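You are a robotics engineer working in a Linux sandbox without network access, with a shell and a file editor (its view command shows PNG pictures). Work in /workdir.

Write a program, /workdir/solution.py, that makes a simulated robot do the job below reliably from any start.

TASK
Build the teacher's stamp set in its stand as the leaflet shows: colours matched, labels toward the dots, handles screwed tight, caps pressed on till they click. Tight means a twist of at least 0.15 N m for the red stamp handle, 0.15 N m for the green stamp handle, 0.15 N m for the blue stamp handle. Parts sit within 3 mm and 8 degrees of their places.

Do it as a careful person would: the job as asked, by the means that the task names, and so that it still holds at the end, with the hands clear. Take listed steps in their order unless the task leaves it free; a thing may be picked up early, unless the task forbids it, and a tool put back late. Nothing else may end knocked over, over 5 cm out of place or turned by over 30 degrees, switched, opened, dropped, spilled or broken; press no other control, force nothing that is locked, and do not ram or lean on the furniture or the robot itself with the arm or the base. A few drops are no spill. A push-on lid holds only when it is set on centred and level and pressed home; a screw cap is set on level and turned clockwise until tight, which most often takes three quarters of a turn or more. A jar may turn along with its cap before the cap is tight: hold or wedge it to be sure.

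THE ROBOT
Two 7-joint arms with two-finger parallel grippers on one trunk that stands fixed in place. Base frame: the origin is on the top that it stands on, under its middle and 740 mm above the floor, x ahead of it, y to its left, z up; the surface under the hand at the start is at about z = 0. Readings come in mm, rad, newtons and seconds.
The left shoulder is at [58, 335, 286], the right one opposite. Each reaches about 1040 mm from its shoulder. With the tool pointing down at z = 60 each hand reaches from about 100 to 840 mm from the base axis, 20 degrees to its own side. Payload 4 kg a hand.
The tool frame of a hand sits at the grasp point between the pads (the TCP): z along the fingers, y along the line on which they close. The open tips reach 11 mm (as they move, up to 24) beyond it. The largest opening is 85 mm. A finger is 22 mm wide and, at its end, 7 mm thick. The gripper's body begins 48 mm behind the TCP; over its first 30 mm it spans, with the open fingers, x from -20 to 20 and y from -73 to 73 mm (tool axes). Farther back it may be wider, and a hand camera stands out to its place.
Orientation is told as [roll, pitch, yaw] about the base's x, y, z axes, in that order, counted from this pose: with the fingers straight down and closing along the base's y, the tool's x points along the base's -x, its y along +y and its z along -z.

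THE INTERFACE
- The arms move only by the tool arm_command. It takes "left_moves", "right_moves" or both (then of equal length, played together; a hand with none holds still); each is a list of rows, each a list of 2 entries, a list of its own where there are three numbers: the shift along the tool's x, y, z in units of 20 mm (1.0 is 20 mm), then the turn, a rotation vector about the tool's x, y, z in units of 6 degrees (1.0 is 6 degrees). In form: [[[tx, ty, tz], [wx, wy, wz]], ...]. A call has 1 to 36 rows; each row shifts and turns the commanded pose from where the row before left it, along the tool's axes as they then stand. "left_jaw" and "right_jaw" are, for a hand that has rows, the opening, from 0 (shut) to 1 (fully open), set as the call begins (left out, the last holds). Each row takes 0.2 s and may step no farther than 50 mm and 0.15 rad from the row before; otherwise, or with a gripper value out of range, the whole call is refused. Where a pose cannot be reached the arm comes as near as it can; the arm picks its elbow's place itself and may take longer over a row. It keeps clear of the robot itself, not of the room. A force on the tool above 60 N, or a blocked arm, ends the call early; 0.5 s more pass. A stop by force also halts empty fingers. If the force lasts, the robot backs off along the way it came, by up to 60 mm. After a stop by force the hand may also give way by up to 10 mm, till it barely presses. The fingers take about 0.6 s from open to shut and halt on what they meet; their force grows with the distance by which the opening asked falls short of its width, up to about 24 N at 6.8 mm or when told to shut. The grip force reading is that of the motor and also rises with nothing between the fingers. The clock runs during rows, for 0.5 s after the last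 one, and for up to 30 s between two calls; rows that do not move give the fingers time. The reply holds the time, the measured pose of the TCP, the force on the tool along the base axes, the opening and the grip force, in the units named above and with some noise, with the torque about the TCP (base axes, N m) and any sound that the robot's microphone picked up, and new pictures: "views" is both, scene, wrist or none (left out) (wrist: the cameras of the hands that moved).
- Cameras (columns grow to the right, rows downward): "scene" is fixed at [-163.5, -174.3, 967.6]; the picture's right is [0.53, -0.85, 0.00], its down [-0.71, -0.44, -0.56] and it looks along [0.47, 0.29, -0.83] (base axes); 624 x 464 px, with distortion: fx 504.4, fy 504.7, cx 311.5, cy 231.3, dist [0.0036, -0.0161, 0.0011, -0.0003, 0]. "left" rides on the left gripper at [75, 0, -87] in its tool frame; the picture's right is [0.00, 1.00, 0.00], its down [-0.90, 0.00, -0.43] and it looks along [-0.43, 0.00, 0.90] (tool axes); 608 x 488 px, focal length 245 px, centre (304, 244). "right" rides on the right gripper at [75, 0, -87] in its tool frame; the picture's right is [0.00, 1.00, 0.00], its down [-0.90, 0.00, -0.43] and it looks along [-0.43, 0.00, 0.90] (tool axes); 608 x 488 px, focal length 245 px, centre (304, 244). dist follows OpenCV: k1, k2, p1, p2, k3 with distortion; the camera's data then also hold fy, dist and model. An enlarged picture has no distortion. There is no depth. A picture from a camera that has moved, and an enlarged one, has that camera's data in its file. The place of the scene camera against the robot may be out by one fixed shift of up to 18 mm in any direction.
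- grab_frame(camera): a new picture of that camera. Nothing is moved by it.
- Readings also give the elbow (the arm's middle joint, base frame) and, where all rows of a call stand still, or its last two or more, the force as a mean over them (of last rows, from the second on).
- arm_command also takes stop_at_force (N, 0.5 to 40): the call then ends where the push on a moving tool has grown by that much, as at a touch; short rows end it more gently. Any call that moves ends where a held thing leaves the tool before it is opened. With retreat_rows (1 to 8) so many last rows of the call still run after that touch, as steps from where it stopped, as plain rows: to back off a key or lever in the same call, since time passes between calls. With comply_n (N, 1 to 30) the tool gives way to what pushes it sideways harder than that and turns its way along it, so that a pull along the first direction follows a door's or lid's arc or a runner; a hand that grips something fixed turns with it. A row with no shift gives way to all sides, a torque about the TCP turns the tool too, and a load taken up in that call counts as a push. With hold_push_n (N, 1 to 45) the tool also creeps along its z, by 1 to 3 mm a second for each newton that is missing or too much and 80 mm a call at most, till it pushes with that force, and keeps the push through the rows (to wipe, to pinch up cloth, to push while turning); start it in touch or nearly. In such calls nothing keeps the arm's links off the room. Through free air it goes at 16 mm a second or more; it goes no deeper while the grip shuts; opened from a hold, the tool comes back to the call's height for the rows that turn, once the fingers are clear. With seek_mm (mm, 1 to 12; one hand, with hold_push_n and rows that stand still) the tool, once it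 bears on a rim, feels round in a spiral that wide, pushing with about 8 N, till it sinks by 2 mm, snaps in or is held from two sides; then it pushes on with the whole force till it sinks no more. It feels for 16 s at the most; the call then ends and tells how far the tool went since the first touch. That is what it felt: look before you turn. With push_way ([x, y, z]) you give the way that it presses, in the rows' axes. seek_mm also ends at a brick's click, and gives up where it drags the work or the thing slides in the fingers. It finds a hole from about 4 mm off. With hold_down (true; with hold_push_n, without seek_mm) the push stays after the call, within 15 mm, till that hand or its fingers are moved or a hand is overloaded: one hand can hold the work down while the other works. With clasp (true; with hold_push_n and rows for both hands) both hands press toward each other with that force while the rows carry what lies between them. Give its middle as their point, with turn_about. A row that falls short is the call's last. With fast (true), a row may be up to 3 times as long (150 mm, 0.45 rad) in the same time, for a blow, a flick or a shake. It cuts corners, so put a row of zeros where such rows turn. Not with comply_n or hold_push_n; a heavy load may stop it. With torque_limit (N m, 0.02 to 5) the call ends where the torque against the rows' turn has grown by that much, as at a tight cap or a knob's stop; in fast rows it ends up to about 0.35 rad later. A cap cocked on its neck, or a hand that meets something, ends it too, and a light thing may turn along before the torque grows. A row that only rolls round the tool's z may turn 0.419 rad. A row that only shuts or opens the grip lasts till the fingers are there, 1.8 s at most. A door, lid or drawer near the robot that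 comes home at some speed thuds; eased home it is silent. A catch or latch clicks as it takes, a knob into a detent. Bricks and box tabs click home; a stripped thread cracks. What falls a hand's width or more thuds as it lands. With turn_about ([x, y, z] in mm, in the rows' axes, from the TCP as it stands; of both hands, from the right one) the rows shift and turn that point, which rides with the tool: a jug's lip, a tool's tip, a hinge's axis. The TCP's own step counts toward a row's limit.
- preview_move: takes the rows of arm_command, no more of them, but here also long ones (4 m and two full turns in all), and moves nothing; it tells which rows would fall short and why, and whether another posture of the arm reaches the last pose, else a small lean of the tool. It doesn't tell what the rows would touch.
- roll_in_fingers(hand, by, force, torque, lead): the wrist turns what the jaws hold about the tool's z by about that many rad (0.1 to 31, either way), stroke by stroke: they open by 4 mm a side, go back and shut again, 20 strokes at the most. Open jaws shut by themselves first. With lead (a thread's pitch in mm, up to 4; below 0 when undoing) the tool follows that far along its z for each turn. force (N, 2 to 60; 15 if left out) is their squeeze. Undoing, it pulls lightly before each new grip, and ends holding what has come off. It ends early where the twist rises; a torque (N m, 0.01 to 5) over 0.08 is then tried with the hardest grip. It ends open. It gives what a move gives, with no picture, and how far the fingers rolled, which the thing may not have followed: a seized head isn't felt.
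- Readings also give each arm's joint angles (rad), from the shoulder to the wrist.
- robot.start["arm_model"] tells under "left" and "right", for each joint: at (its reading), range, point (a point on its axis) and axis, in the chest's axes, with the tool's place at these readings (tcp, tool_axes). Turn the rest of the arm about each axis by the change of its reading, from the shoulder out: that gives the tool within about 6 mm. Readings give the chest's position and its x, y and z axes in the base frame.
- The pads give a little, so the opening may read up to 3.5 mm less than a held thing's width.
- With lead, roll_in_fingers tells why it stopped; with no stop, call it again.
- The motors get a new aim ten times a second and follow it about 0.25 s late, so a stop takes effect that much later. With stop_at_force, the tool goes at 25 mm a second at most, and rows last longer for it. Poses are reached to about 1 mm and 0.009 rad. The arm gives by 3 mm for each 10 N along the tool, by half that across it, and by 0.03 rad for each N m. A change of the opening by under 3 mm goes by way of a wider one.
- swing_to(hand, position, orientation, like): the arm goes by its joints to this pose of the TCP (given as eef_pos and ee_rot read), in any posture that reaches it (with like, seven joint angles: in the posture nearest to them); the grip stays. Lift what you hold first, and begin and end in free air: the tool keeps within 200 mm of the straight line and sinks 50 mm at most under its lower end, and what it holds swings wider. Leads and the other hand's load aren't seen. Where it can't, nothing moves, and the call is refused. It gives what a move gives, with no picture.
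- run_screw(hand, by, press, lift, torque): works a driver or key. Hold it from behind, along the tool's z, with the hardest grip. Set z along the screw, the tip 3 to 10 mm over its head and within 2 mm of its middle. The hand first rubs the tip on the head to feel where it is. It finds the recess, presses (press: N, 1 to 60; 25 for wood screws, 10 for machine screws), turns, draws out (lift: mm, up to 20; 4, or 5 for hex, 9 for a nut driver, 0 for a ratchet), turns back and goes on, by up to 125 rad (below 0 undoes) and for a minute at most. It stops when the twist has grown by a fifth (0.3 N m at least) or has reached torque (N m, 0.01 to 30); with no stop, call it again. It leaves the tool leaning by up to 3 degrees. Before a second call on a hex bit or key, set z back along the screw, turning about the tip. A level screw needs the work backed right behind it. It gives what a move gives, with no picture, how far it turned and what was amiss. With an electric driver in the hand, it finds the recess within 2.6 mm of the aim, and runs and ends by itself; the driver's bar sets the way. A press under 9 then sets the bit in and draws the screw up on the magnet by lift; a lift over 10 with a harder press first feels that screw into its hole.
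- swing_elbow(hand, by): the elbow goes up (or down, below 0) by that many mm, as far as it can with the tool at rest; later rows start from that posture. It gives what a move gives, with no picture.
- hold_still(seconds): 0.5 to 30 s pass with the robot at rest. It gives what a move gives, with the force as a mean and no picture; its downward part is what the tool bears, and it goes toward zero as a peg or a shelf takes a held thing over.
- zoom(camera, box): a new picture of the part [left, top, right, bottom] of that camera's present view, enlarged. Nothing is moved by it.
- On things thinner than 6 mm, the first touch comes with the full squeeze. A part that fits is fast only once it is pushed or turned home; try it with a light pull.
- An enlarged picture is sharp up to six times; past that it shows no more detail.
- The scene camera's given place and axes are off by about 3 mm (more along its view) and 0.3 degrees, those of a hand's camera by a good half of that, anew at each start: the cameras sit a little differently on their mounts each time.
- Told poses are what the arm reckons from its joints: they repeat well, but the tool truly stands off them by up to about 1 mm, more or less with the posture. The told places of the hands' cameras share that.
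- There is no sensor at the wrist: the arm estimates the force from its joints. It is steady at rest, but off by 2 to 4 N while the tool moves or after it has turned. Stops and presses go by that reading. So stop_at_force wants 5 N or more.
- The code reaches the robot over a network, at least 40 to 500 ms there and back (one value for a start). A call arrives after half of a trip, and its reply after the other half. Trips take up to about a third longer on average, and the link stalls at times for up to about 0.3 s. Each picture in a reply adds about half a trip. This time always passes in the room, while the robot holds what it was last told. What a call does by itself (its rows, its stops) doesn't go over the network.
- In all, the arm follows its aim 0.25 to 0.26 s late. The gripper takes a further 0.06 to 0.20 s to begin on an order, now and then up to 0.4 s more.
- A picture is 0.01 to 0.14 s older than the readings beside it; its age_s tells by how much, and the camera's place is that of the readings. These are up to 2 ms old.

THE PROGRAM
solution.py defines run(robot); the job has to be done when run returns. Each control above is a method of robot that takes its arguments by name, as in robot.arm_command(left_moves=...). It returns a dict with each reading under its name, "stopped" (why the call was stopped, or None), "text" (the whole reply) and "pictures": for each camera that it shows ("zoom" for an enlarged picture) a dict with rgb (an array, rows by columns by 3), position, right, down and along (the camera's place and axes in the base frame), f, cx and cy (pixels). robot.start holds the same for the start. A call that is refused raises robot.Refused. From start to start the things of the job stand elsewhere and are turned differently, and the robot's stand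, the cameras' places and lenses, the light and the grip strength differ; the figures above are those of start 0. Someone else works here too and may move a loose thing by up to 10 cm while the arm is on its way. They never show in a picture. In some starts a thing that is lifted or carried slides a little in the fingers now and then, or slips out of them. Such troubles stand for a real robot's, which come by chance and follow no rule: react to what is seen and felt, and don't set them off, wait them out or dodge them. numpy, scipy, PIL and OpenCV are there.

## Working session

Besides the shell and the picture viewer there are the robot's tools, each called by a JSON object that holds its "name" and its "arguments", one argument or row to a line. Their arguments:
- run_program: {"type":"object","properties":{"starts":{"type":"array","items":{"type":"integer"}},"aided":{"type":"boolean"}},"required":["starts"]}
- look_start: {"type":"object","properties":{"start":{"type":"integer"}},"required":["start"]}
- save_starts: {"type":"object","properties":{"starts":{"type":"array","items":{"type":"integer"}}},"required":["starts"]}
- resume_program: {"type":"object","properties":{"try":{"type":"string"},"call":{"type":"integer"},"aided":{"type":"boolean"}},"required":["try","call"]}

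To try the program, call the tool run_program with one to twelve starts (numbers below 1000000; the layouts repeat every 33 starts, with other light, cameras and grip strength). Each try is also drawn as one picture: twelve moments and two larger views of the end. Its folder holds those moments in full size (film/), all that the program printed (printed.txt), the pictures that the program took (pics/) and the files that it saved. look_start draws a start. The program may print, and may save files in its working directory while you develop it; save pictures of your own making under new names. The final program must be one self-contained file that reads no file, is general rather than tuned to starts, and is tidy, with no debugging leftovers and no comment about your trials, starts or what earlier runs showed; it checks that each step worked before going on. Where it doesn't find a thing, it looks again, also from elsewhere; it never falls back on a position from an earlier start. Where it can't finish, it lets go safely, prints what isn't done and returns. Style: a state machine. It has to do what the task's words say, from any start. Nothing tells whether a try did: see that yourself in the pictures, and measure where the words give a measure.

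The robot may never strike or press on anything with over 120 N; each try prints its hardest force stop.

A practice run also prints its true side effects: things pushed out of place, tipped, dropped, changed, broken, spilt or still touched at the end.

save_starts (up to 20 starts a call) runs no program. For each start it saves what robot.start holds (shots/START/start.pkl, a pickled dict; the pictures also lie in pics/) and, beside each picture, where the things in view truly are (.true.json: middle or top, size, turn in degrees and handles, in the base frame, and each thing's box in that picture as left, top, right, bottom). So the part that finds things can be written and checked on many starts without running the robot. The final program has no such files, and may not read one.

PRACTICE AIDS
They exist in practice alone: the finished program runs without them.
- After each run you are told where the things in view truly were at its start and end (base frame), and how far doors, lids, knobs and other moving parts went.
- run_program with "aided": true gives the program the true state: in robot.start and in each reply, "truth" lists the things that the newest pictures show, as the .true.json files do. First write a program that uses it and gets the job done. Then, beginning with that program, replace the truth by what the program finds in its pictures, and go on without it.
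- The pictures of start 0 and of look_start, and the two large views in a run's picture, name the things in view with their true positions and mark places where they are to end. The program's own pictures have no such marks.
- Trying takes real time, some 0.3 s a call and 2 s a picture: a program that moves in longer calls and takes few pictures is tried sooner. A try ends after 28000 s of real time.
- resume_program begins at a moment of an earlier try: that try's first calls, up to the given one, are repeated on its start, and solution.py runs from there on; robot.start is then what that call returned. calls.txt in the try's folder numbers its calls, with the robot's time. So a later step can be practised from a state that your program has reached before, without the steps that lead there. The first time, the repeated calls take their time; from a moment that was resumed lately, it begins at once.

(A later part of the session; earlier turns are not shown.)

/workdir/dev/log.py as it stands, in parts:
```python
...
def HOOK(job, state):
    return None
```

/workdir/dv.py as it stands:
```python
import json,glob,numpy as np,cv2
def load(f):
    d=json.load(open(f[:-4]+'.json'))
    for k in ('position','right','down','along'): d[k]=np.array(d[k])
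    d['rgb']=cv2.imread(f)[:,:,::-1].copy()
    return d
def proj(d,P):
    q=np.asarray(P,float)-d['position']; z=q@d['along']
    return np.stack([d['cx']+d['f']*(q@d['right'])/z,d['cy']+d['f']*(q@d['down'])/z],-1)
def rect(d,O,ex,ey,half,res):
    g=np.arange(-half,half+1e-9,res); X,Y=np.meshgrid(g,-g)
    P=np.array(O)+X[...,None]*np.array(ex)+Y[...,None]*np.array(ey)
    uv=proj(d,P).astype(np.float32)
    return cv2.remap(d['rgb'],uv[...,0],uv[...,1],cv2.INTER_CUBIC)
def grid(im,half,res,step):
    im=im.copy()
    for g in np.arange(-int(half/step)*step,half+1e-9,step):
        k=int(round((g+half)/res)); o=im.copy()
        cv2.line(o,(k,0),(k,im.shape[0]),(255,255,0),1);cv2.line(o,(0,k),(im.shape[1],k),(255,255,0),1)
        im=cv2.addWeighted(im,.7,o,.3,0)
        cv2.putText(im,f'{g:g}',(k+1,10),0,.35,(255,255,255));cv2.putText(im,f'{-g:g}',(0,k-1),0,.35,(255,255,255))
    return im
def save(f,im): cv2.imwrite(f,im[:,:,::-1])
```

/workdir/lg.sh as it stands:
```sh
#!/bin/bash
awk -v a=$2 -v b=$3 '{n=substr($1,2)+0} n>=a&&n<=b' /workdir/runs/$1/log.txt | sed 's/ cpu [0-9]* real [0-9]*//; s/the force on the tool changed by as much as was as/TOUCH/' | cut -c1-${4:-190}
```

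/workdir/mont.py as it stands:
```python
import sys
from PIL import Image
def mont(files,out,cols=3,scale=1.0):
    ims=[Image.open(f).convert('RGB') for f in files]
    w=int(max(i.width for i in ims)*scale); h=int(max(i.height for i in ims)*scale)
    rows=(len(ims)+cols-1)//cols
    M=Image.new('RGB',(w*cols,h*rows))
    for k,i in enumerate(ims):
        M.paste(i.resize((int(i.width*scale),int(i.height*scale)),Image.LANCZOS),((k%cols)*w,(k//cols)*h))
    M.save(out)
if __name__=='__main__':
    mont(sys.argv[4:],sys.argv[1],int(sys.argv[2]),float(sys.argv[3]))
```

```bash
cd /workdir && ./lg.sh 013_start30 240 400 165 | grep -v "raise_elbow\|best_hint\|fit_stand\|move . stop=7.0 at\|settled\|hold=6" | tail -75
```

```text
[244 397s]    move l X  at [461.9  34.5 113.3] off [ 113.5 -287.9  -17.3] w 0.0 F [0.5, 0.9, -0.7] foot [461.9  34.6  78.5] the held thing left the tool; the command
[246 399s] FIND red die left
[253 406s]    identify red die (376.9,91.0,14.7 y2.3 t93.9) q 0.73 ERR [-1.2  1.6 -1.7] true y1.0 t90
[253 406s] PICK red die left
[253 406s]    grasp 10.4 left az 90 pitch 120 w 44 slack 14.0
[256 416s]    retrace (377.6,90.2,16.0 y2.4 t94.4) moved [ 1.2 -1.3 -0.6] 1.8d q 0.97 ERR [-0.   0.7 -0.6] true y1.0 t90
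[259 422s]    move l open=0.0 at [376.3  87.2  33.3] w 45.0 F [0.0, -0.7, 1.5]  
[261 425s]    move l X  at [375.  106.1 117.9] off [-0.4 -0.2 -0.1] w 0.0 F [-0.6, 0.1, -0.2] foot [375.8 109.9  99.9] the held thing left the tool; the commanded po
[261 425s] CHECK_GRIP red die left
[263 427s] FIND red die left
[272 438s]    identify red die (408.2,105.2,13.7 y4.5 t61.5) q 0.92 ERR [  1.7 -20.8  11.5] true y4.0 t118
[272 438s] PICK red die left
[272 438s]    grasp 5.2 left az 90 pitch 45 w 44 slack 14.0
[275 444s]    retrace (408.5,106.6,13.1 y4.6 t65.9) moved [-0.1 -0.4  2.1] 4.4d q 0.99 ERR [  2.  -20.    9.5] true y4.0 t118
[278 450s]    move l open=0.0 at [410.1  89.5  37.1] w 44.0 F [-0.1, -0.2, 1.0]  
[280 452s] CHECK_GRIP red die left
[281 452s]    trace_held (409.5,94.6,92.9 y4.6 t61.0) moved [-0.4  0.3  1.3] 0.5d q 0.88 ERR [  2.1 -18.3   9.9] true y5.0 t118
[281 452s] SET_DOWN red die left
[281 452s]    spots 60 (592.0,636.0,0.0 y60.0 t0.0) (568.0,660.0,0.0 y120.0 t0.0)
[284 464s]    trace_held (592.7,637.0,86.2 y60.3 t1.2) moved [-0.6 -0.1  0.5] 1.1d q 0.95 ERR [ 1.3  0.1 20.7] true y60.0 t179
[286 467s]    move l X stop=7.0 at [581.  643.4  49.4] off [ 0.8  0.3 14.5] w 44.0 F [-0.3, 0.5, 0.0] foot [593.1 636.3  20.7] TOUCH 
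[289 471s] FIND red die left
[296 479s]    identify red die (591.6,637.7,22.9 y60.2 t0.5) q 0.94 ERR [ 0.5 -0.1 22.4] true y60.0 t180
[296 479s] PICK red die left
[296 479s]    grasp 0.0 left az 90 pitch 0 w 44 slack 14.0
[299 486s]    retrace (590.9,638.3,22.4 y60.2 t0.0) moved [-0.7 -0.1  0.4] 0.0d q 0.96 ERR [-0.1  0.3 21.9] true y60.0 t180
[302 492s]    move l open=0.0 at [590.4 638.3  55.1] w 44.0 F [0.0, -0.2, -0.1]  
[304 494s] CHECK_GRIP red die left
[305 494s]    trace_held (591.1,638.5,82.0 y60.3 t3.6) moved [1.6 0.3 0.1] 3.1d q 0.93 ERR [ 0.2 -0.2 22.4] true y60.0 t179
[305 494s] CARRY red die left
[311 503s]    trace_held (334.6,321.9,130.2 y90.0 t0.9) moved [0.1 0.1 0.1] 0.7d q 0.88 ERR [-1.1  0.9 22.7] true y90.0 t176
[311 503s] SET_IN red die left
[313 510s]    move l X stop=7.0 at [382.5 321.3  76.8] off [ 0.6 -1.1  8.3] w 44.0 F [0.7, 0.3, 1.8] togoal [0.6 1.1] h 44.3 TOUCH 
[315 512s] CARRY red die left
[319 513s]    trace_held (384.0,322.7,117.2 y89.6 t0.1) moved [-0.1  0.  -0. ] 0.2d q 0.94 ERR [-1.  -0.3 22.7] true y89.0 t176
[319 513s] SET_IN red die left
[321 519s]    move l X stop=7.0 at [380.9 322.2  77. ] off [-1.1  0.1  8.8] w 44.0 F [0.1, 0.4, 1.9] togoal [-1.  -0.1] h 44.8 TOUCH 
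[323 521s] CARRY red die left
[327 523s]    trace_held (410.2,322.3,173.2 y89.6 t0.2) moved [-0.2 -0.   0.2] 0.2d q 0.93 ERR [-0.7  0.3 22.7] true y89.0 t176
[327 523s] SET_IN red die left
[329 531s]    move l X stop=7.0 at [382.2 322.4  76.7] off [0.1 0.3 8.1] w 44.0 F [-0.6, 1.8, 1.5] togoal [ 0.  -0.2] h 44.1 TOUCH 
[331 533s] CARRY red die left
[331 533s] SET_DOWN red die left
[331 533s]    spots 60 (544.0,660.0,0.0 y90.0 t0.0) (568.0,636.0,0.0 y90.0 t0.0)
[334 540s]    trace_held (544.2,661.1,75.3 y90.0 t0.4) moved [ 0.2  0.  -0.2] 0.0d q 0.93 ERR [-0.7 -0.1 22.8] true y90.0 t176
[336 543s]    move l X stop=7.0 at [541.9 660.   54.8] off [ 0.2 -0.5 16.7] w 44.0 F [-0.3, -0.2, -0.3] foot [544.2 659.7  22.7] TOUCH 
[339 547s] AUDIT red die left
[339 547s] FIND red die left
[346 554s]    identify red die (498.3,643.6,14.5 y109.4 t91.2) q 0.79 ERR [-0.3  0.2 -1. ] true y109.0 t90
[346 554s] PICK red die left
[346 554s]    grasp 8.1 left az 90 pitch 90 w 44 slack 14.0
[349 562s]    retrace (498.7,643.4,15.5 y109.0 t90.7) moved [ 0.3  0.2 -1.2] 0.9d q 0.97 ERR [0.1 0.1 0.2] true y109.0 t90
[352 568s]    move l open=0.0 at [511.  647.7  34. ] w 44.0 F [0.1, -0.7, -0.5]  
[354 570s] CHECK_GRIP red die left
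[355 570s]    trace_held (499.4,644.0,87.9 y109.0 t89.2) moved [ 0.3  0.4 -0.5] 2.5d q 0.93 ERR [-0.2  0.5  0.2] true y109.0 t90
[355 570s] SET_DOWN red die left
[355 570s]    spots 60 (199.3,641.0,15.0 y60.0 t90.0) (175.3,641.0,15.0 y60.0 t90.0)
[358 578s]    trace_held (202.6,640.8,94.3 y59.8 t95.6) moved [ 3.5 -1.  -3. ] 5.5d q 0.96 ERR [ 3.3 -0.3  3.3] true y60.0 t91
[361 582s]    move l X stop=7.0 at [206.7 636.   34.5] off [-0.2 -0.2 14.6] w 44.0 F [-0.4, -0.1, 1.0] foot [199.7 640.7  19.6] TOUCH 
[364 586s] FIND red die left
[371 593s]    identify red die (197.1,642.1,15.9 y60.8 t89.8) q 0.95 ERR [-0.1  0.9  1. ] true y60.0 t90
[371 593s] PICK red die left
[371 593s]    grasp 6.0 left az 90 pitch 45 w 44 slack 14.0
[374 602s]    retrace (197.6,641.8,16.1 y60.1 t89.5) moved [ 0.3  0.  -0.6] 0.8d q 0.95 ERR [0.4 0.5 1.3] true y60.0 t90
[377 608s]    move l open=0.0 at [220.5 629.   29.6] w 44.0 F [-0.7, -1.1, -0.9]  
[379 610s] CHECK_GRIP red die left
[380 610s]    trace_held (223.8,627.1,100.9 y60.0 t91.1) moved [0.3 0.5 1.8] 1.3d q 0.93 ERR [-1.4  0.7  0.5] true y60.0 t90
[380 610s] SET_DOWN red die left
[380 610s]    spots 60 (448.0,708.0,0.0 y180.0 t0.0) (616.0,12.0,0.0 y120.0 t0.0)
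[386 630s]    trace_held (447.5,710.3,87.6 y-180.0 t4.6) moved [-0.4 -0.2  0.4] 4.7d q 1.00 ERR [0.5 0.6 0.1] true y-180.0 t1
[389 636s]    move l X stop=7.0 at [448.5 693.6  29.9] off [ 0.8 -0.  10.9] w 44.0 F [-0.2, -1.2, 0.7] foot [449.  708.1   0.9] TOUCH 
[392 639s] FIND red die left
[399 647s]    identify red die (448.4,706.7,-1.3 y-0.5 t1.0) q 0.91 ERR [ 0.3  0.  -1.8] true y180.0 t0
[399 647s] PICK red die left
[399 647s]    grasp 0.0 left az 270 pitch 0 w 44 slack 14.0
```

```bash
cd /workdir
grep -c "left the tool" runs/01*/log.txt | grep -v ":0"; ./lg.sh 013_start6 650 770 330 | grep -v "best_hint\|fit_stand\|settled\|hold=6\|FIND\|identify" | cut -c1-300| head -48
```

```text
runs/013_start2/log.txt:1
runs/013_start30/log.txt:3
[653 1404s] PICK red cap left
[653 1404s]    grasp 7.2 right az 96 pitch 15 w 26 slack 14.0
[658 1429s]    retrace (188.4,381.2,1.6 y-179.3 t0.0) moved [ 0.6 -0.5 -0.1] 1.7d q 0.87 ERR [-0.6  0.2  1.6] true y-106.0 t0
[660 1433s]    move r stop=7.0 at [188.  381.4  32.8] off [-0.3 -0.4  3.5] w 39.6 F [-0.4, -2.4, 4.0]  
[671 1456s] PICK red cap left
[671 1456s]    grasp 7.3 left az 191 pitch -30 w 26 slack 14.0
[674 1470s]    retrace (189.2,380.8,1.3 y2.3 t0.0) moved [ 0.4  0.2 -0.2] 0.3d q 0.91 ERR [ 0.2 -0.2  1.3] true y-106.0 t0
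[676 1475s]    move l X stop=7.0 at [203.4 383.7  32.8] off [2.5 0.2 3.7] w 40.4 F [0.5, 0.7, 2.1] TOUCH 
[681 1487s]    raise_elbow l swing_elbow 37 j [-0.99  0.35 -0.61  2.23  0.23  1.05  0.5 ] elbow [132. 453. 682.] want [164. 387. 690.] 
[687 1492s] PICK red cap left
[687 1492s]    grasp 7.5 right az 312 pitch 15 w 26 slack 14.0
[693 1516s]    retrace (188.7,381.3,1.5 y-6.3 t0.0) moved [ 0.9  0.4 -0.9] 0.6d q 0.94 ERR [-0.3  0.3  1.5] true y-106.0 t0
[695 1521s]    move r stop=7.0 at [192.2 375.7  32.5] off [-0.1 -0.5  1.4] w 40.4 F [-1.8, -1.6, 1.5]  
[696 1523s]    move r X open=0.0 at [193.  377.5  37.5] w 0.0 F [-0.7, -0.5, 6.1]  
[699 1528s]    move r X  at [199.4 366.7 142. ] off [ 0.2 -0.9 -6. ] w 40.0 F [0.1, 0.2, 0.0]  
[709 1549s] PICK red cap left
[709 1549s]    grasp 7.8 right az 259 pitch 15 w 26 slack 14.0
[712 1564s]    in_reach right NO goal [190. 386.  28.] right hand would fall short: row 24, 25 (row 24: the arm would meet the robot's body; short by 5.0 mm and 0.017 rad; another posture of the arm reaches the last pose)
[713 1564s]    in_reach right NO goal [190. 386.  28.] right hand would fall short: row 24, 25 (row 24: the arm would meet the robot's body; short by 11.0 mm and 0.017 rad; another posture of the arm reaches the last pose)
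[714 1564s]    in_reach right NO goal [190. 386.  28.] right hand would fall short: row 24, 25, 26, 27 (row 24: the arm would meet the robot's body; short by 17.0 mm and 0.035 rad; another posture of the arm reaches the last pose)
[714 1564s]    route right NONE to [190. 374. 149.] lean [ 0.26  0.   -0.  ] twist 0.22
[714 1564s]    grasp 8.0 right az 274 pitch 15 w 26 slack 14.0
[717 1573s]    retrace (189.4,385.6,1.6 y12.3 t0.0) moved [ 0.9 -0.1 -1.1] 0.5d q 0.88 ERR [-0.6  0.6  1.6] true y-111.0 t0
[719 1578s]    move r stop=7.0 at [188.8 385.3  32.8] off [-0.7  0.1  0.1] w 39.6 F [-0.7, -0.5, 0.5]  
[720 1580s]    move r open=0.0 at [188.8 387.   37.7] w 0.0 F [0.5, -3.4, 5.4]  
[732 1605s] PICK red cap left
[732 1605s]    grasp 7.6 right az 272 pitch 15 w 26 slack 14.0
[735 1613s]    in_reach right NO goal [188. 388.  30.] right hand would fall short: row 25, 26 (row 25: the arm would meet the robot's body; short by 9.0 mm and 0.035 rad; another posture of the arm reaches the last pose)
[736 1613s]    in_reach right NO goal [188. 388.  30.] right hand would fall short: row 24, 25, 26, 27 (row 24: the arm would meet the robot's body; short by 11.0 mm and 0.017 rad; another posture of the arm reaches the last pose)
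[737 1613s]    in_reach right NO goal [188. 388.  30.] right hand would fall short: row 23, 24, 25, 26, 27 (row 23: the arm would meet the robot's body; short by 5.0 mm and 0.017 rad; another posture of the arm reaches the last pose)
[737 1613s]    route right NONE to [188. 377. 149.] lean [ 0.26  0.01 -0.  ] twist 0.25
[737 1613s]    grasp 7.6 right az 287 pitch 15 w 26 slack 14.0
[740 1622s]    retrace (187.5,387.7,1.6 y1.2 t0.0) moved [ 0.1 -0.4  0.1] 0.4d q 0.91 ERR [-0.5 -0.3  1.6] true y-111.0 t0
[742 1626s]    move r stop=7.0 at [190.4 382.5  32.6] off [1.2 0.2 2.7] w 40.4 F [-0.2, -2.7, 3.5]  
[743 1628s]    move r open=0.0 at [190.1 385.5  37.4] w 0.0 F [0.2, 0.3, 8.4]  
[746 1632s]    move r X  at [193.3 372.2 140.8] off [-0.2 -1.5 -7.1] w 40.0 F [0.0, -0.2, -0.8]  
[755 1651s] PICK red cap left
[755 1651s]    grasp 8.6 left az 364 pitch -45 w 26 slack 7.0
[758 1661s]    raise_elbow l swing_elbow 38 j [-0.22  0.49 -0.13  2.08  0.14  1.23 -0.32] elbow [250. 378. 658.] want [254. 352. 659.] 
[760 1662s]    retrace (186.8,392.7,1.1 y173.5 t0.0) moved [ 0.2 -0.1 -0.4] 0.1d q 0.91 ERR [-0.2 -0.3  1.1] true y-111.0 t0
[762 1667s]    move l stop=7.0 at [197.2 392.   28.5] off [-0.9 -0.2  0.7] w 32.8 F [-0.6, 0.3, -0.2]  
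[763 1669s]    move l open=0.0 at [197.3 391.9  28.7] w 26.0 F [-0.3, 0.0, -0.1]  
[765 1671s] CHECK_GRIP red cap left
[766 1671s]    trace_held (217.3,390.7,134.7 y173.7 t0.9) moved [ 1.6 -0.5  1.2] 0.8d q 0.89 ERR [-1.6 -0.3  0.7] true y-111.0 t0
[766 1671s] SET_DOWN red cap left
[766 1671s]    spots 60 (328.0,684.0,0.0 y180.0 t0.0) (328.0,684.0,0.0 y150.0 t0.0)
[769 1682s]    trace_held (327.1,684.1,85.7 y-180.0 t0.9) moved [ 0.5 -0.  -0.9] 1.0d q 0.93 ERR [-0.   0.1  0.7] true y-104.0 t1
```

```bash
cd /workdir && ./lg.sh 013_start26 627 650 400 | grep -v "best_hint\|fit_stand\|settled\|hold=6\|FIND\|identify" | head -18; ./lg.sh 013_start30 728 800 170 | grep "trace_held\|SET_DOWN\|grasp\|settled\|identify" | head -24
```

```text
[627 1284s] PICK red cap left
[627 1284s]    grasp 2.9 left az 86 pitch 0 w 26 slack 7.0
[628 1284s]    in_reach left NO goal [ 97. -45.  32.] left hand would fall short: row 10 (row 10: the arm would meet the robot's body; short by 14.0 mm and 0.0 rad; no clear posture reaches the last pose from here; it does with the tool turned by [-0.122, 0.227, 0.07] rad about the base axes)
[629 1284s]    in_reach left NO goal [ 97. -45.  32.] left hand would fall short: row 14 (row 14: the arm would meet the robot's body; short by 14.0 mm and 0.0 rad; another posture of the arm reaches the last pose)
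[630 1284s]    in_reach left NO goal [ 97. -45.  32.] left hand would fall short: row 12 (row 12: the arm would meet the robot's body; short by 14.0 mm and 0.0 rad; no clear posture reaches the last pose from here; it does with the tool turned by [-0.122, 0.227, 0.07] rad about the base axes)
[630 1284s]    route left NONE to [ 90. -62.  98.] lean [ 0.41 -0.14  0.  ] twist -0.31
[630 1284s]    grasp 3.0 left az 131 pitch 0 w 26 slack 14.0
[633 1296s]    raise_elbow l swing_elbow 14 j [ 1.58  0.66  0.    1.57  0.13  1.3  -0.43] elbow [ 62.  72. 618.] want [ 56.  72. 618.] 
[635 1298s]    retrace (101.8,-34.2,7.2 y-15.2 t26.8) moved [ 1.1 -0.8  0.1] 2.0d q 0.81 ERR [-0.1  2.3  1.5] true y142.0 t24
[637 1302s]    move l stop=7.0 at [ 98.  -46.6  35.2] off [ 0.7  0.1 -0.1] w 40.4 F [0.4, -0.3, 1.0]  
[638 1304s]    move l X open=0.0 at [100.9 -48.3  42.9] w 2.0 F [4.3, 0.7, 15.6]  
[641 1308s]    move l X  at [ 91.  -64.6  96.5] off [-3.2  1.6 -7.7] w 40.0 F [0.8, -0.4, -1.7]  
[648 1316s] PICK red cap left
[648 1316s]    grasp 4.3 left az 120 pitch 0 w 26 slack 7.0
[732 1486s]    trace_held (420.1,625.2,77.6 y84.1 t26.1) moved [ 0.2  0.4 -0.6] 0.2d q 0.99 ERR [0.1 0.8 0. ] true y-83.0 t26
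[736 1492s]    trace_held (339.1,251.7,167.5 y-22.9 t1.1) moved [-12.1  -0.6   6.8] 0.9d q 0.16 ERR [-13.8   4.7 -53.5] true y164.0 t4
[740 1496s]    trace_held (325.1,255.4,201.9 y-22.9 t0.3) moved [-11.9  -0.5   6.9] 0.5d q 0.22 ERR [-13.    4.3 -53.1] true y164.0 t4
[744 1500s]    trace_held (372.9,242.9,185.9 y-22.9 t0.8) moved [-12.4  -0.6   7.4] 1.1d q 0.20 ERR [-14.2   4.9 -54.1] true y164.0 t4
[748 1504s]    trace_held (396.7,236.0,241.3 y-22.9 t0.7) moved [-12.2  -0.5   7.2] 0.5d q 0.20 ERR [-13.3   5.  -53.7] true y164.0 t4
[748 1504s] SET_DOWN green cap left
[751 1514s]    trace_held (441.9,711.1,70.4 y-30.0 t2.6) moved [-7.2  0.7  1.8] 2.2d q 0.18 ERR [ -8.9   4.  -47.6] true y157.0 t4
[764 1531s]    identify green cap (493.6,677.2,12.8 y78.0 t89.6) q 0.96 ERR [ 0.7  0.4 -0.2] true y-31.0 t90
[764 1531s]    settled (493.6,677.2,12.8 y78.0 t89.6) ERR [ 0.7  0.4 -0.2] true y-31.0 t90
[764 1531s]    grasp 8.0 left az 161 pitch 90 w 26 slack 14.0
[773 1547s]    trace_held (492.7,677.1,86.6 y77.8 t89.8) moved [ 0.4  0.4 -1.8] 0.1d q 1.00 ERR [-0.2  0.2  0.6] true y-31.0 t90
[773 1547s] SET_DOWN green cap left
[776 1557s]    trace_held (302.2,116.5,136.7 y-60.3 t90.1) moved [ 0.1 -0.  -0.2] 0.1d q 0.99 ERR [ 0.3 -0.4  0.7] true y-169.0 t90
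[789 1573s]    identify green cap (302.8,116.1,14.5 y-101.3 t90.2) q 0.93 ERR [-0.1  0.2  1.5] true y-169.0 t90
[789 1573s]    settled (302.8,116.1,14.5 y-101.3 t90.2) ERR [-0.1  0.2  1.5] true y-169.0 t90
[789 1573s]    grasp 6.0 left az -158 pitch 45 w 26 slack 14.0
[798 1587s]    trace_held (308.7,84.6,90.7 y-101.1 t87.8) moved [ 0.7  0.3 -0.1] 2.5d q 0.96 ERR [-0.2  0.7 -0.1] true y-169.0 t90
[798 1587s] SET_DOWN green cap left
```

```bash
cd /workdir && cat pm.py snap.py ev.py | head -90; cat src/40_stereo.py; ./lg.sh 013_start30 716 737 170 | grep -v "best_hint"
```

```text
"""pm.py RUN out cols scale CALL... : montage of the pictures taken at some calls"""
import pickle,glob,os,sys
from mont import mont
def picmap(d):
    calls=pickle.load(open(d+'/calls.pkl','rb'))
    files=sorted((f for f in glob.glob(d+'/pics/*.png') if not os.path.basename(f).startswith('000')),key=lambda f:int(os.path.basename(f).split('_')[0]))
    k=0;m={}
    for i,(n,kw,r) in enumerate(calls[1:],1):
        for key in r['pictures']: m[i]=files[k]; k+=1
    return m
if __name__=='__main__':
    m=picmap(sys.argv[1]); mont([m[int(c)] for c in sys.argv[5:]],sys.argv[2],int(sys.argv[3]),float(sys.argv[4]))
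"""snap.py run call -> v/snap_<run>_<call>.pkl with plain data of the job's state; load(path) rebuilds a Job with the current main.py"""
import sys,pickle,numpy as np
def save(d,calls):
    import replay,importlib.util
    spec=importlib.util.spec_from_file_location('old',d+'/solution.py'); m=importlib.util.module_from_spec(spec); sys.modules['old']=m; spec.loader.exec_module(m)
    fake=replay.Fake(d,10**9); job=m.Job(fake); state=job.survey; calls=sorted(calls)
    while state and calls:
        if fake.i>=calls[0] and state.__name__ not in ('next_part',):
            w=job.world; nm=lambda p:(p.colour,p.kind.name)
            data=dict(d=d,i=fake.i,state=state.__name__,part=nm(job.part),lying=job.lying,clutter=job.clutter,grip=job.grip,goal=job.goal,arm=job.arm.side,
              world=dict(stand=w.stand,edges=w.edges,seen=w.seen,table=w.table,inland=w.inland),placed=[nm(p) for p in w.placed],
              hints=[(h.colour,h.point,h.areas,h.kind and h.kind.name,h.visits) for h in w.hints],rests={a.side:T for a,T in job.planner.rests.items()},
              arms={a.side:dict(pose=a.pose,aim=a.aim,opening=a.opening,joints=a.joints,elbow=a.elbow,fix=a.camera.fix,tables=a.camera.tables) for a in job.arms})
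            f=f"v/snap_{d.split('/')[-1]}_{calls.pop(0)}.pkl"; pickle.dump(data,open(f,'wb')); print(f,state.__name__,job.part,flush=True)
            continue
        state=state()
def load(f):
    import main as m,replay
    s=pickle.load(open(f,'rb')); job=m.Job(replay.Fake(s['d'],0)); K={k.name:k for k in (m.DIE,m.MOUNT,m.HANDLE,m.CAP,m.PAD)}; P=lambda t:m.Part(t[0],K[t[1]])
    job.world.__dict__.update(s['world']); job.world.leaflet=m.Leaflet(job.world.edges[job.world.edges[:,2]>40]); job.world.placed=[P(t) for t in s['placed']]
    job.world.hints=[m.Hint(c,p,a,K.get(k),v) for c,p,a,k,v in s['hints']]
    for a in job.arms:
        d=dict(s['arms'][a.side]); a.camera.fix=d.pop('fix'); a.camera.tables=d.pop('tables'); a.__dict__.update(d); job.planner.rests[a]=s['rests'][a.side]
        if a.side==s['arm']: job.arm=a
    job.part=P(s['part']); job.lying,job.clutter,job.grip,job.goal=s['lying'],s['clutter'],s['grip'],s['goal']
    return job
if __name__=='__main__': save(sys.argv[1],[int(a) for a in sys.argv[2:]])
from ol import *
from main import *
import re,time
nocover=lambda v,s:[]
def loadrun(d,a=42,b=71):
    V,cams,truth,calls=run_views(d)
    for c in cams.values():
        c.tables+= [M.table_colour(v.rgb) for v in V if v.camera is c and not v.zoomed and v.call<a]
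    t=V[12].truth['stamp stand']; stand=pose([*t['centre'][:2],0],yawed(np.radians(t['yaw'])))
    for s,c in cams.items():
        vs=[v for v in V if v.camera is c and not v.zoomed and a<v.call<b]
        st,q=fit_stand(vs,stand,nocover,(9,6,4,3,2,1.5),camera=c)
        print(s,len(vs),np.round(st[:2,3],1),round(np.degrees(yaw_of(st)),1),t['centre'],round(q,2),np.round(c.fix[:3,3],2),np.round(np.degrees(turn_vector(c.fix[:3,:3])),2))
    return V,cams,truth,calls
KN={'die':DIE,'mount':MOUNT,'handle':HANDLE,'cap':CAP,'pad':PAD}
def tname(p): return 'small ink pad' if p.kind is PAD else f"{p.colour} picture cap" if p.kind is CAP else f"{p.colour} stamp {p.kind.name}"
def tpose(v,p):
    t=v.truth[tname(p)]; return pose([*t['centre'][:2],t['foot_top_z'][0]],yawed(np.radians(t['yaw']))),t
def mid(part,T): return apply(T,[0,0,part.kind.points[:,2].max()/2])


# ------------------------------------------------------------------------------------------------ heights by stereo

def fine_detail(view):
    """The picture's fine structure, free of exposure."""
    level = np.log(cv2.GaussianBlur(view.rgb.astype(np.float32), (0, 0), 0.8) + 12.0)
    return level - cv2.GaussianBlur(level, (0, 0), 3.0)


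def edge_points(views, top):
    """Sweeps level planes through pictures taken side by side. Gives the first picture's edges as pixels and points."""
    first, others = views[0], views[1:]
    eye = first.pose[2, 3]
    base = max(np.linalg.norm(view.pose[:3, 3] - first.pose[:3, 3]) for view in others)
    nearness = np.arange(1.0 / (eye + 25.0) - 12.0 / (first.f * base), 1.0 / (eye - top), 0.8 / (first.f * base))
    details = [fine_detail(view) for view in views]
    slope = np.hypot(cv2.Sobel(details[0], cv2.CV_32F, 1, 0), cv2.Sobel(details[0], cv2.CV_32F, 0, 1)).max(axis=2)
    rows, columns = np.nonzero((slope > max(0.16, 3.0 * np.median(slope))) & ~first.fingers)
    size = tuple(first.size)
    costs = np.zeros((len(nearness), len(rows)), np.float32)
    for view, detail in zip(others, details[1:]):
        detail = np.where(view.fingers[..., None], np.float32(0.0), detail)
        for k, height in enumerate(eye - 1.0 / nearness):
            warp = view.level_homography(height) @ np.linalg.inv(first.level_homography(height))
            moved = cv2.warpPerspective(detail, warp, size, flags=cv2.INTER_LINEAR | cv2.WARP_INVERSE_MAP)
            miss = cv2.transform(cv2.absdiff(moved, details[0]), np.ones((1, 3)))
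            costs[k] += cv2.blur(miss, (7, 7))[rows, columns]
    index = np.arange(len(rows))
    best = np.clip(costs.argmin(axis=0), 1, len(nearness) - 2)
    before, least, after = (costs[best + k, index] for k in (-1, 0, 1))
    for k in range(-4, 5):
        costs[np.clip(best + k, 0, len(nearness) - 1), index] = np.inf
    energy = len(others) * cv2.blur(np.abs(details[0]).sum(axis=2), (7, 7))[rows, columns]
    sure = (least < 0.7 * costs.min(axis=0)) & (least < 0.6 * energy) & (least <= np.minimum(before, after))
    between_planes = best + 0.5 * (before - after) / np.maximum(np.maximum(before, after) - least, 1e-6)
    pixels = np.column_stack([columns, rows])[sure]
    heights = eye - 1.0 / np.interp(between_planes[sure], np.arange(len(nearness)), nearness)
    points = first.on_level(pixels, heights)
    reach = 12.0 * eye / first.f
    company = cKDTree(points).query_ball_point(points, reach / 2, return_length=True)
    return pixels[company >= 8], points[company >= 8]
[716 1457s]    trace blue cap (300.5,323.1,99.5 y-93.1 t0.0) moved [ 0.5 -0.4 -0.5] 2.9d q 0.89 ERR [0.5 0.1 0.5] true y140.0 t0
[716 1457s] NEXT_PART blue cap left
[716 1457s] FIND green cap left
[723 1466s]    identify green cap (420.2,605.1,6.5 y84.3 t26.3) q 0.95 ERR [0.1 0.8 0.9] true y-83.0 t27
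[723 1466s]    settled (420.2,605.1,6.5 y84.3 t26.3) ERR [0.1 0.8 0.9] true y-83.0 t27
[723 1466s] PICK green cap left
[723 1466s]    grasp 2.6 left az -172 pitch 0 w 26 slack 14.0
[726 1477s]    retrace (419.7,605.7,6.9 y84.5 t26.2) moved [ 0.4 -0.3 -0.6] 1.9d q 0.85 ERR [-0.2  1.4  1.3] true y-83.0 t27
[728 1482s]    move l stop=7.0 at [420.  616.6  30. ] off [ 0.5 -1.1 -0.9] w 40.3 F [0.8, -0.5, -0.6]  
[729 1484s]    move l open=0.0 at [420.  616.9  30.3] w 25.7 F [0.4, -0.3, -1.1]  
[731 1486s] CHECK_GRIP green cap left
[732 1486s]    trace_held (420.1,625.2,77.6 y84.1 t26.1) moved [ 0.2  0.4 -0.6] 0.2d q 0.99 ERR [0.1 0.8 0. ] true y-83.0 t26
[732 1486s] CARRY green cap left
[735 1492s]    fit_stand (331.9,280.7,-0.4 y-90.1 t0.0) q 1.00 ERR [-0.1  0.7 -0.4] true y-90.0 t0
[736 1492s]    trace_held (339.1,251.7,167.5 y-22.9 t1.1) moved [-12.1  -0.6   6.8] 0.9d q 0.16 ERR [-13.8   4.7 -53.5] true y164.0 t4
[736 1492s] CARRY green cap left
```

```bash
cd /workdir && cat src/30_view.py src/50_stand.py
```

```text
# ---------------------------------------------------------------------------------------------------- pictures

TABLE_TINT = np.array([0.95, 1.0, 0.87])
HUES = {"red": (-14, 11), "green": (100, 155), "blue": (208, 246), "purple": (254, 300), "wood": (13, 31)}


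def camera_pose(picture):
    axes = np.stack([picture["right"], picture["down"], picture["along"]], axis=1)
    return pose(picture["position"], Rotation.from_matrix(axes).as_matrix())


def table_colour(rgb):
    """The colour of the table top: the greenest broad surface in the part of a picture above the fingers."""
    small = cv2.resize(rgb[:int(0.57 * len(rgb))].astype(np.float32), None, fx=0.25, fy=0.25,
                       interpolation=cv2.INTER_AREA).reshape(-1, 3) + 2.0
    small = small[small.mean(axis=1) > 0.5 * np.median(small.mean(axis=1))]
    greenness = np.log(small) @ [-0.6, 1.0, -0.4]
    low, high = np.percentile(greenness, [80, 92])
    return np.median(small[(greenness >= low) & (greenness <= high)], axis=0)


class Camera:
    """What is known about a hand's camera: its place on the tool, the error of that place, its white balance."""

    def __init__(self, picture, tool):
        self.mount = inverse(tool) @ camera_pose(picture)
        self.fix = np.eye(4)
        self.f, self.size = picture["f"], np.array(picture["rgb"].shape[1::-1])
        self.tables = [table_colour(picture["rgb"])]

    def balance(self):
        return (TABLE_TINT / np.median(self.tables, axis=0)).astype(np.float32)


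class View:
    """One picture of a hand's camera, whole or enlarged."""

    def __init__(self, picture, camera, opening):
        self.camera, self.opening = camera, opening
        self.rgb, self.told = picture["rgb"], camera_pose(picture)
        self.f, self.centre = picture["f"], np.array([picture["cx"], picture["cy"]]) - 0.5
        self.size = np.array(self.rgb.shape[1::-1])

    @property
    def pose(self):
        return self.told @ self.camera.fix

    @property
    def tool(self):
        return self.told @ inverse(self.camera.mount)

    def pixels(self, local):
        return self.centre + self.f * local[..., :2] / np.maximum(local[..., 2:], 1.0)

    def project(self, points):
        return self.pixels(apply(inverse(self.pose), points))

    def rays(self, pixels):
        flat = (np.asarray(pixels, float) - self.centre) / self.f
        return np.concatenate([flat, np.ones_like(flat[..., :1])], axis=-1) @ self.pose[:3, :3].T

    def on_level(self, pixels, height):
        """Where the pixels' rays meet a level plane."""
        rays, eye = self.rays(pixels), self.pose[:3, 3]
        return eye + rays * ((height - eye[2]) / np.minimum(rays[..., 2], -0.05))[..., None]

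    def level_homography(self, height):
        """Takes (x, y, 1) on a level plane to pixels."""
        T = inverse(self.pose)
        lens = np.array([[self.f, 0, self.centre[0]], [0, self.f, self.centre[1]], [0, 0, 1]])
        return lens @ np.column_stack([T[:3, 0], T[:3, 1], height * T[:3, 2] + T[:3, 3]])

    def lookup(self, image, pixels, outside):
        column, row = np.moveaxis(np.round(pixels).astype(int), -1, 0)
        inside = (column >= 0) & (column < self.size[0]) & (row >= 0) & (row < self.size[1])
        return np.where(inside, image[row * inside, column * inside], outside)

    def drawn(self, solids, grow=0):
        """A mask of convex solids, each given by points in the base frame."""
        mask = np.zeros(self.rgb.shape[:2], np.uint8)
        for points in solids:
            outline = cv2.convexHull(np.clip(self.project(points), -9000, 9000).astype(np.int32))
            cv2.fillConvexPoly(mask, outline, 1)
            if grow:
                cv2.polylines(mask, [outline], True, 1, 2 * int(grow) + 1)
        return mask > 0

    @cached_property
    def fingers(self):
        boxes = [corners(np.subtract(low, 1.5), np.add(high, 1.5)) for low, high in finger_boxes(self.opening)]
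        return self.drawn([apply(self.tool, box) for box in boxes], 2)

    @cached_property
    def colours(self):
        """The picture with the table as a known tint at brightness 1."""
        return (cv2.GaussianBlur(self.rgb.astype(np.float32), (0, 0), 0.7) + 2.0) * self.camera.balance()

    @cached_property
    def masks(self):
        hue, strength, value = np.moveaxis(cv2.cvtColor(self.colours, cv2.COLOR_RGB2HSV), -1, 0)
        hue = (hue + 30) % 360 - 30
        lit = value * strength > 0.07
        masks = {}
        for name, (low, high) in HUES.items():
            masks["faint " + name] = (hue > low) & (hue < high) & (strength > 0.2) & lit
            masks[name] = masks["faint " + name] & (strength > 0.3)
        smooth = np.log(cv2.GaussianBlur(self.colours, (0, 0), 1.5) / TABLE_TINT.astype(np.float32))
        masks["table"] = ((np.abs(smooth[..., 0] - smooth[..., 1]) < 0.035) & (np.abs(smooth[..., 2] - smooth[..., 1]) < 0.055)
                          & (value > 0.3))
        masks["dark"] = (value < 0.2) | ((value < 0.65) & (smooth[..., 2] - smooth[..., 1] > 0.09)) | masks["purple"]
        return masks


# --------------------------------------------------------------------------------------------- finding the stand

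STAND_HALF, STAND_TOP, POCKET_FLOOR = np.array([80.0, 85.0]), 30.0, 22.0
POCKETS = {"red": ((-42.0, 52.0), (22.5, 15.5)), "green": ((42.0, 52.0), (22.5, 15.5)),
           "blue": ((-42.0, -32.0), (22.5, 15.5)), "purple": ((42.0, -40.0), (24.5, 24.5))}
DOTS = {"red": (-42.0, 18.0), "green": (42.0, 18.0), "blue": (-42.0, -66.0)}
DOT_RADIUS = 8.0
DOT_TO_WOOD = {"red": (-0.6, 0.7, 0.3), "green": (0.85, -0.5, -0.2), "blue": (0.65, 0.0, -0.75)}
WOOD_TO_TABLE = (-1.5, 0.7, 0.83)  # blind to shadows on the table


def stand_edges():
    """Spots on the stand's edges, as rows: x, y, the way out (2), the change of colour on that way (3), is it outer."""
    rows = []

    def rectangle(middle, half, change, outer):
        for axis, side in itertools.product((0, 1), (-1.0, 1.0)):
            out = side * np.eye(2)[axis]
            for along in np.linspace(-1, 1, int(half[1 - axis] / 2)) * (half[1 - axis] - 4.0):
                rows.append([*(middle + out * half[axis] + along * np.eye(2)[1 - axis]), *out, *change, outer])

    rectangle(np.zeros(2), STAND_HALF, WOOD_TO_TABLE, 1)
    for middle, half in POCKETS.values():
        rectangle(np.array(middle), half, (0.75, 0.55, 0.35), 0)
    for colour, middle in DOTS.items():
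        for angle in np.linspace(0, 2 * np.pi, 20, endpoint=False):
            out = np.array([np.cos(angle), np.sin(angle)])
            rows.append([*(middle + DOT_RADIUS * out), *out, *DOT_TO_WOOD[colour], 0])
    return np.array(rows)


STAND_EDGES = stand_edges()


def cross_stand(view, stand, width, hidden):
    """Seeks the edges of the stand's top in a picture, but not those above outer sides that face the camera."""
    eye = apply(inverse(stand), view.pose[:3, 3])
    edges = STAND_EDGES[STAND_EDGES[:, 7] * ((eye[:2] - STAND_EDGES[:, :2]) * STAND_EDGES[:, 2:4]).sum(axis=1) <= 0.0]
    spots = np.column_stack([edges[:, :2], np.full(len(edges), STAND_TOP)])
    sideways = np.column_stack([edges[:, 3], -edges[:, 2], np.zeros(len(edges))])
    along = view.project(apply(stand, spots + sideways)) - view.project(apply(stand, spots))
    crossings = Crossings(view, stand, spots, normals(along), width, hidden)
    shades = (crossings.colours * edges[:, None, 4:7]).sum(axis=2)
    rise = np.gradient(shades, axis=1) / np.maximum(crossings.colours.mean(axis=(1, 2)), 0.02)[:, None]
    return crossings.settle(rise, rise, 0.04)


def fit_stand(views, stand, covers, widths, give=0.01, camera=None):
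    """Fits the stand, whose height may give; covers tells which solids hide it in a picture."""
    hidden = [view.fingers | view.drawn(covers(view, stand), 2) for view in views]
    return fit_edges(lambda T, width: [cross_stand(view, T, width, mask) for view, mask in zip(views, hidden)],
                     stand, np.zeros(3), [30.0, 30.0, give, 1e-5, 1e-5, 0.3], widths, camera=camera)


def guess_stands(views, middle, reach):
    """Matches the stand's wood and dots against the pictures as seen from above. Gives its four likeliest turns."""
    cell, half = 3.0, 48
    steps = np.arange(-int(reach / cell) - half, int(reach / cell) + half + 1) * cell
    ground = np.stack(np.broadcast_arrays(middle[0] + steps, middle[1] + steps[:, None], STAND_TOP), axis=-1)
    layers, seen = np.zeros(ground.shape[:2] + (4,), np.float32), np.full(ground.shape[:2], 1e-3)
    for view in views:
        pixels = view.project(ground)
        free = ~view.lookup(view.fingers, pixels, True)
        dots = np.stack([view.lookup(view.masks[colour], pixels, False) for colour in DOTS], axis=-1)
        wood = np.where(dots.any(axis=-1), 0.0, 2.0 * view.lookup(view.masks["wood"], pixels, False) - 1.0)
        layers += free[..., None] * np.dstack([wood, dots])
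        seen += free
    layers /= seen[..., None].astype(np.float32)
    offsets = np.stack(np.meshgrid(*[np.arange(-half, half + 1) * cell] * 2), axis=-1)
    matches = []
    for yaw in np.arange(72) * np.pi / 36:
        local = offsets @ yawed(yaw)[:2, :2]
        beyond = (np.abs(local) - STAND_HALF).max(axis=-1)
        pattern = [np.where(beyond < 0, 1.0, np.where(beyond < 20, -1.0, 0.0))]
        for dot in DOTS.values():
            apart = np.linalg.norm(local - dot, axis=-1)
            pattern.append(np.where(apart < DOT_RADIUS, 20.0, np.where(apart < 14.0, -5.0, 0.0)))
        match = cv2.matchTemplate(layers, np.dstack(pattern).astype(np.float32), cv2.TM_CCORR)
        _, score, _, (column, row) = cv2.minMaxLoc(match)
        matches.append((score, pose([*ground[row + half, column + half, :2], 0.0], yawed(yaw))))
    best = int(np.argmax([score for score, _ in matches]))
    return [matches[(best + quarter * 18) % 72][1] for quarter in range(4)]
```

```bash
cd /workdir && python3 pm.py runs/013_start30 v/m.png 3 0.6 732 735 736 253 272 296 && python3 pm.py runs/013_start6 v/m2.png 2 0.7 649 658 && cat ol.py | head -40
```

```text
"""offline loader"""
import pickle,glob,os,json,numpy as np,cv2,subprocess
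from dv import load,save
import main as M
def run_views(d):
    calls=pickle.load(open(d+'/calls.pkl','rb'))
    st=calls[0][2]; cams={}
    def tool(r,s): return M.pose(r[s+'_eef_pos'],M.Rotation.from_euler('xyz',r[s+'_ee_rot']).as_matrix()@M.TOOL_DOWN)
    for s in ('left','right'): cams[s]=M.Camera(load(f'{d}/pics/000_{s}.png'),tool(st,s))
    files=sorted((f for f in glob.glob(d+'/pics/*.png') if not os.path.basename(f).startswith('000')),key=lambda f:int(os.path.basename(f).split('_')[0]))
    out=[]; k=0; op={s:st[s+'_opening'] for s in cams}; truth={}
    for t in st.get('truth',[]):
        if 'yaw' in t: truth[t['name']]=t
    for i,(n,kw,r) in enumerate(calls[1:],1):
        for s in cams: op[s]=r.get(s+'_opening',op[s])
        for t in r.get('truth',[]) or []:
            if 'yaw' in t: truth[t['name']]=t
        for name in r['pictures']:
            f=files[k]; k+=1
            s=kw['camera'] if name=='zoom' else name
            p=load(f); v=M.View(p,cams[s],op[s]); v.side=s; v.zoomed=name=='zoom'; v.file=f; v.call=i; v.truth=dict(truth); out.append(v)
    return out,cams,truth,calls
```

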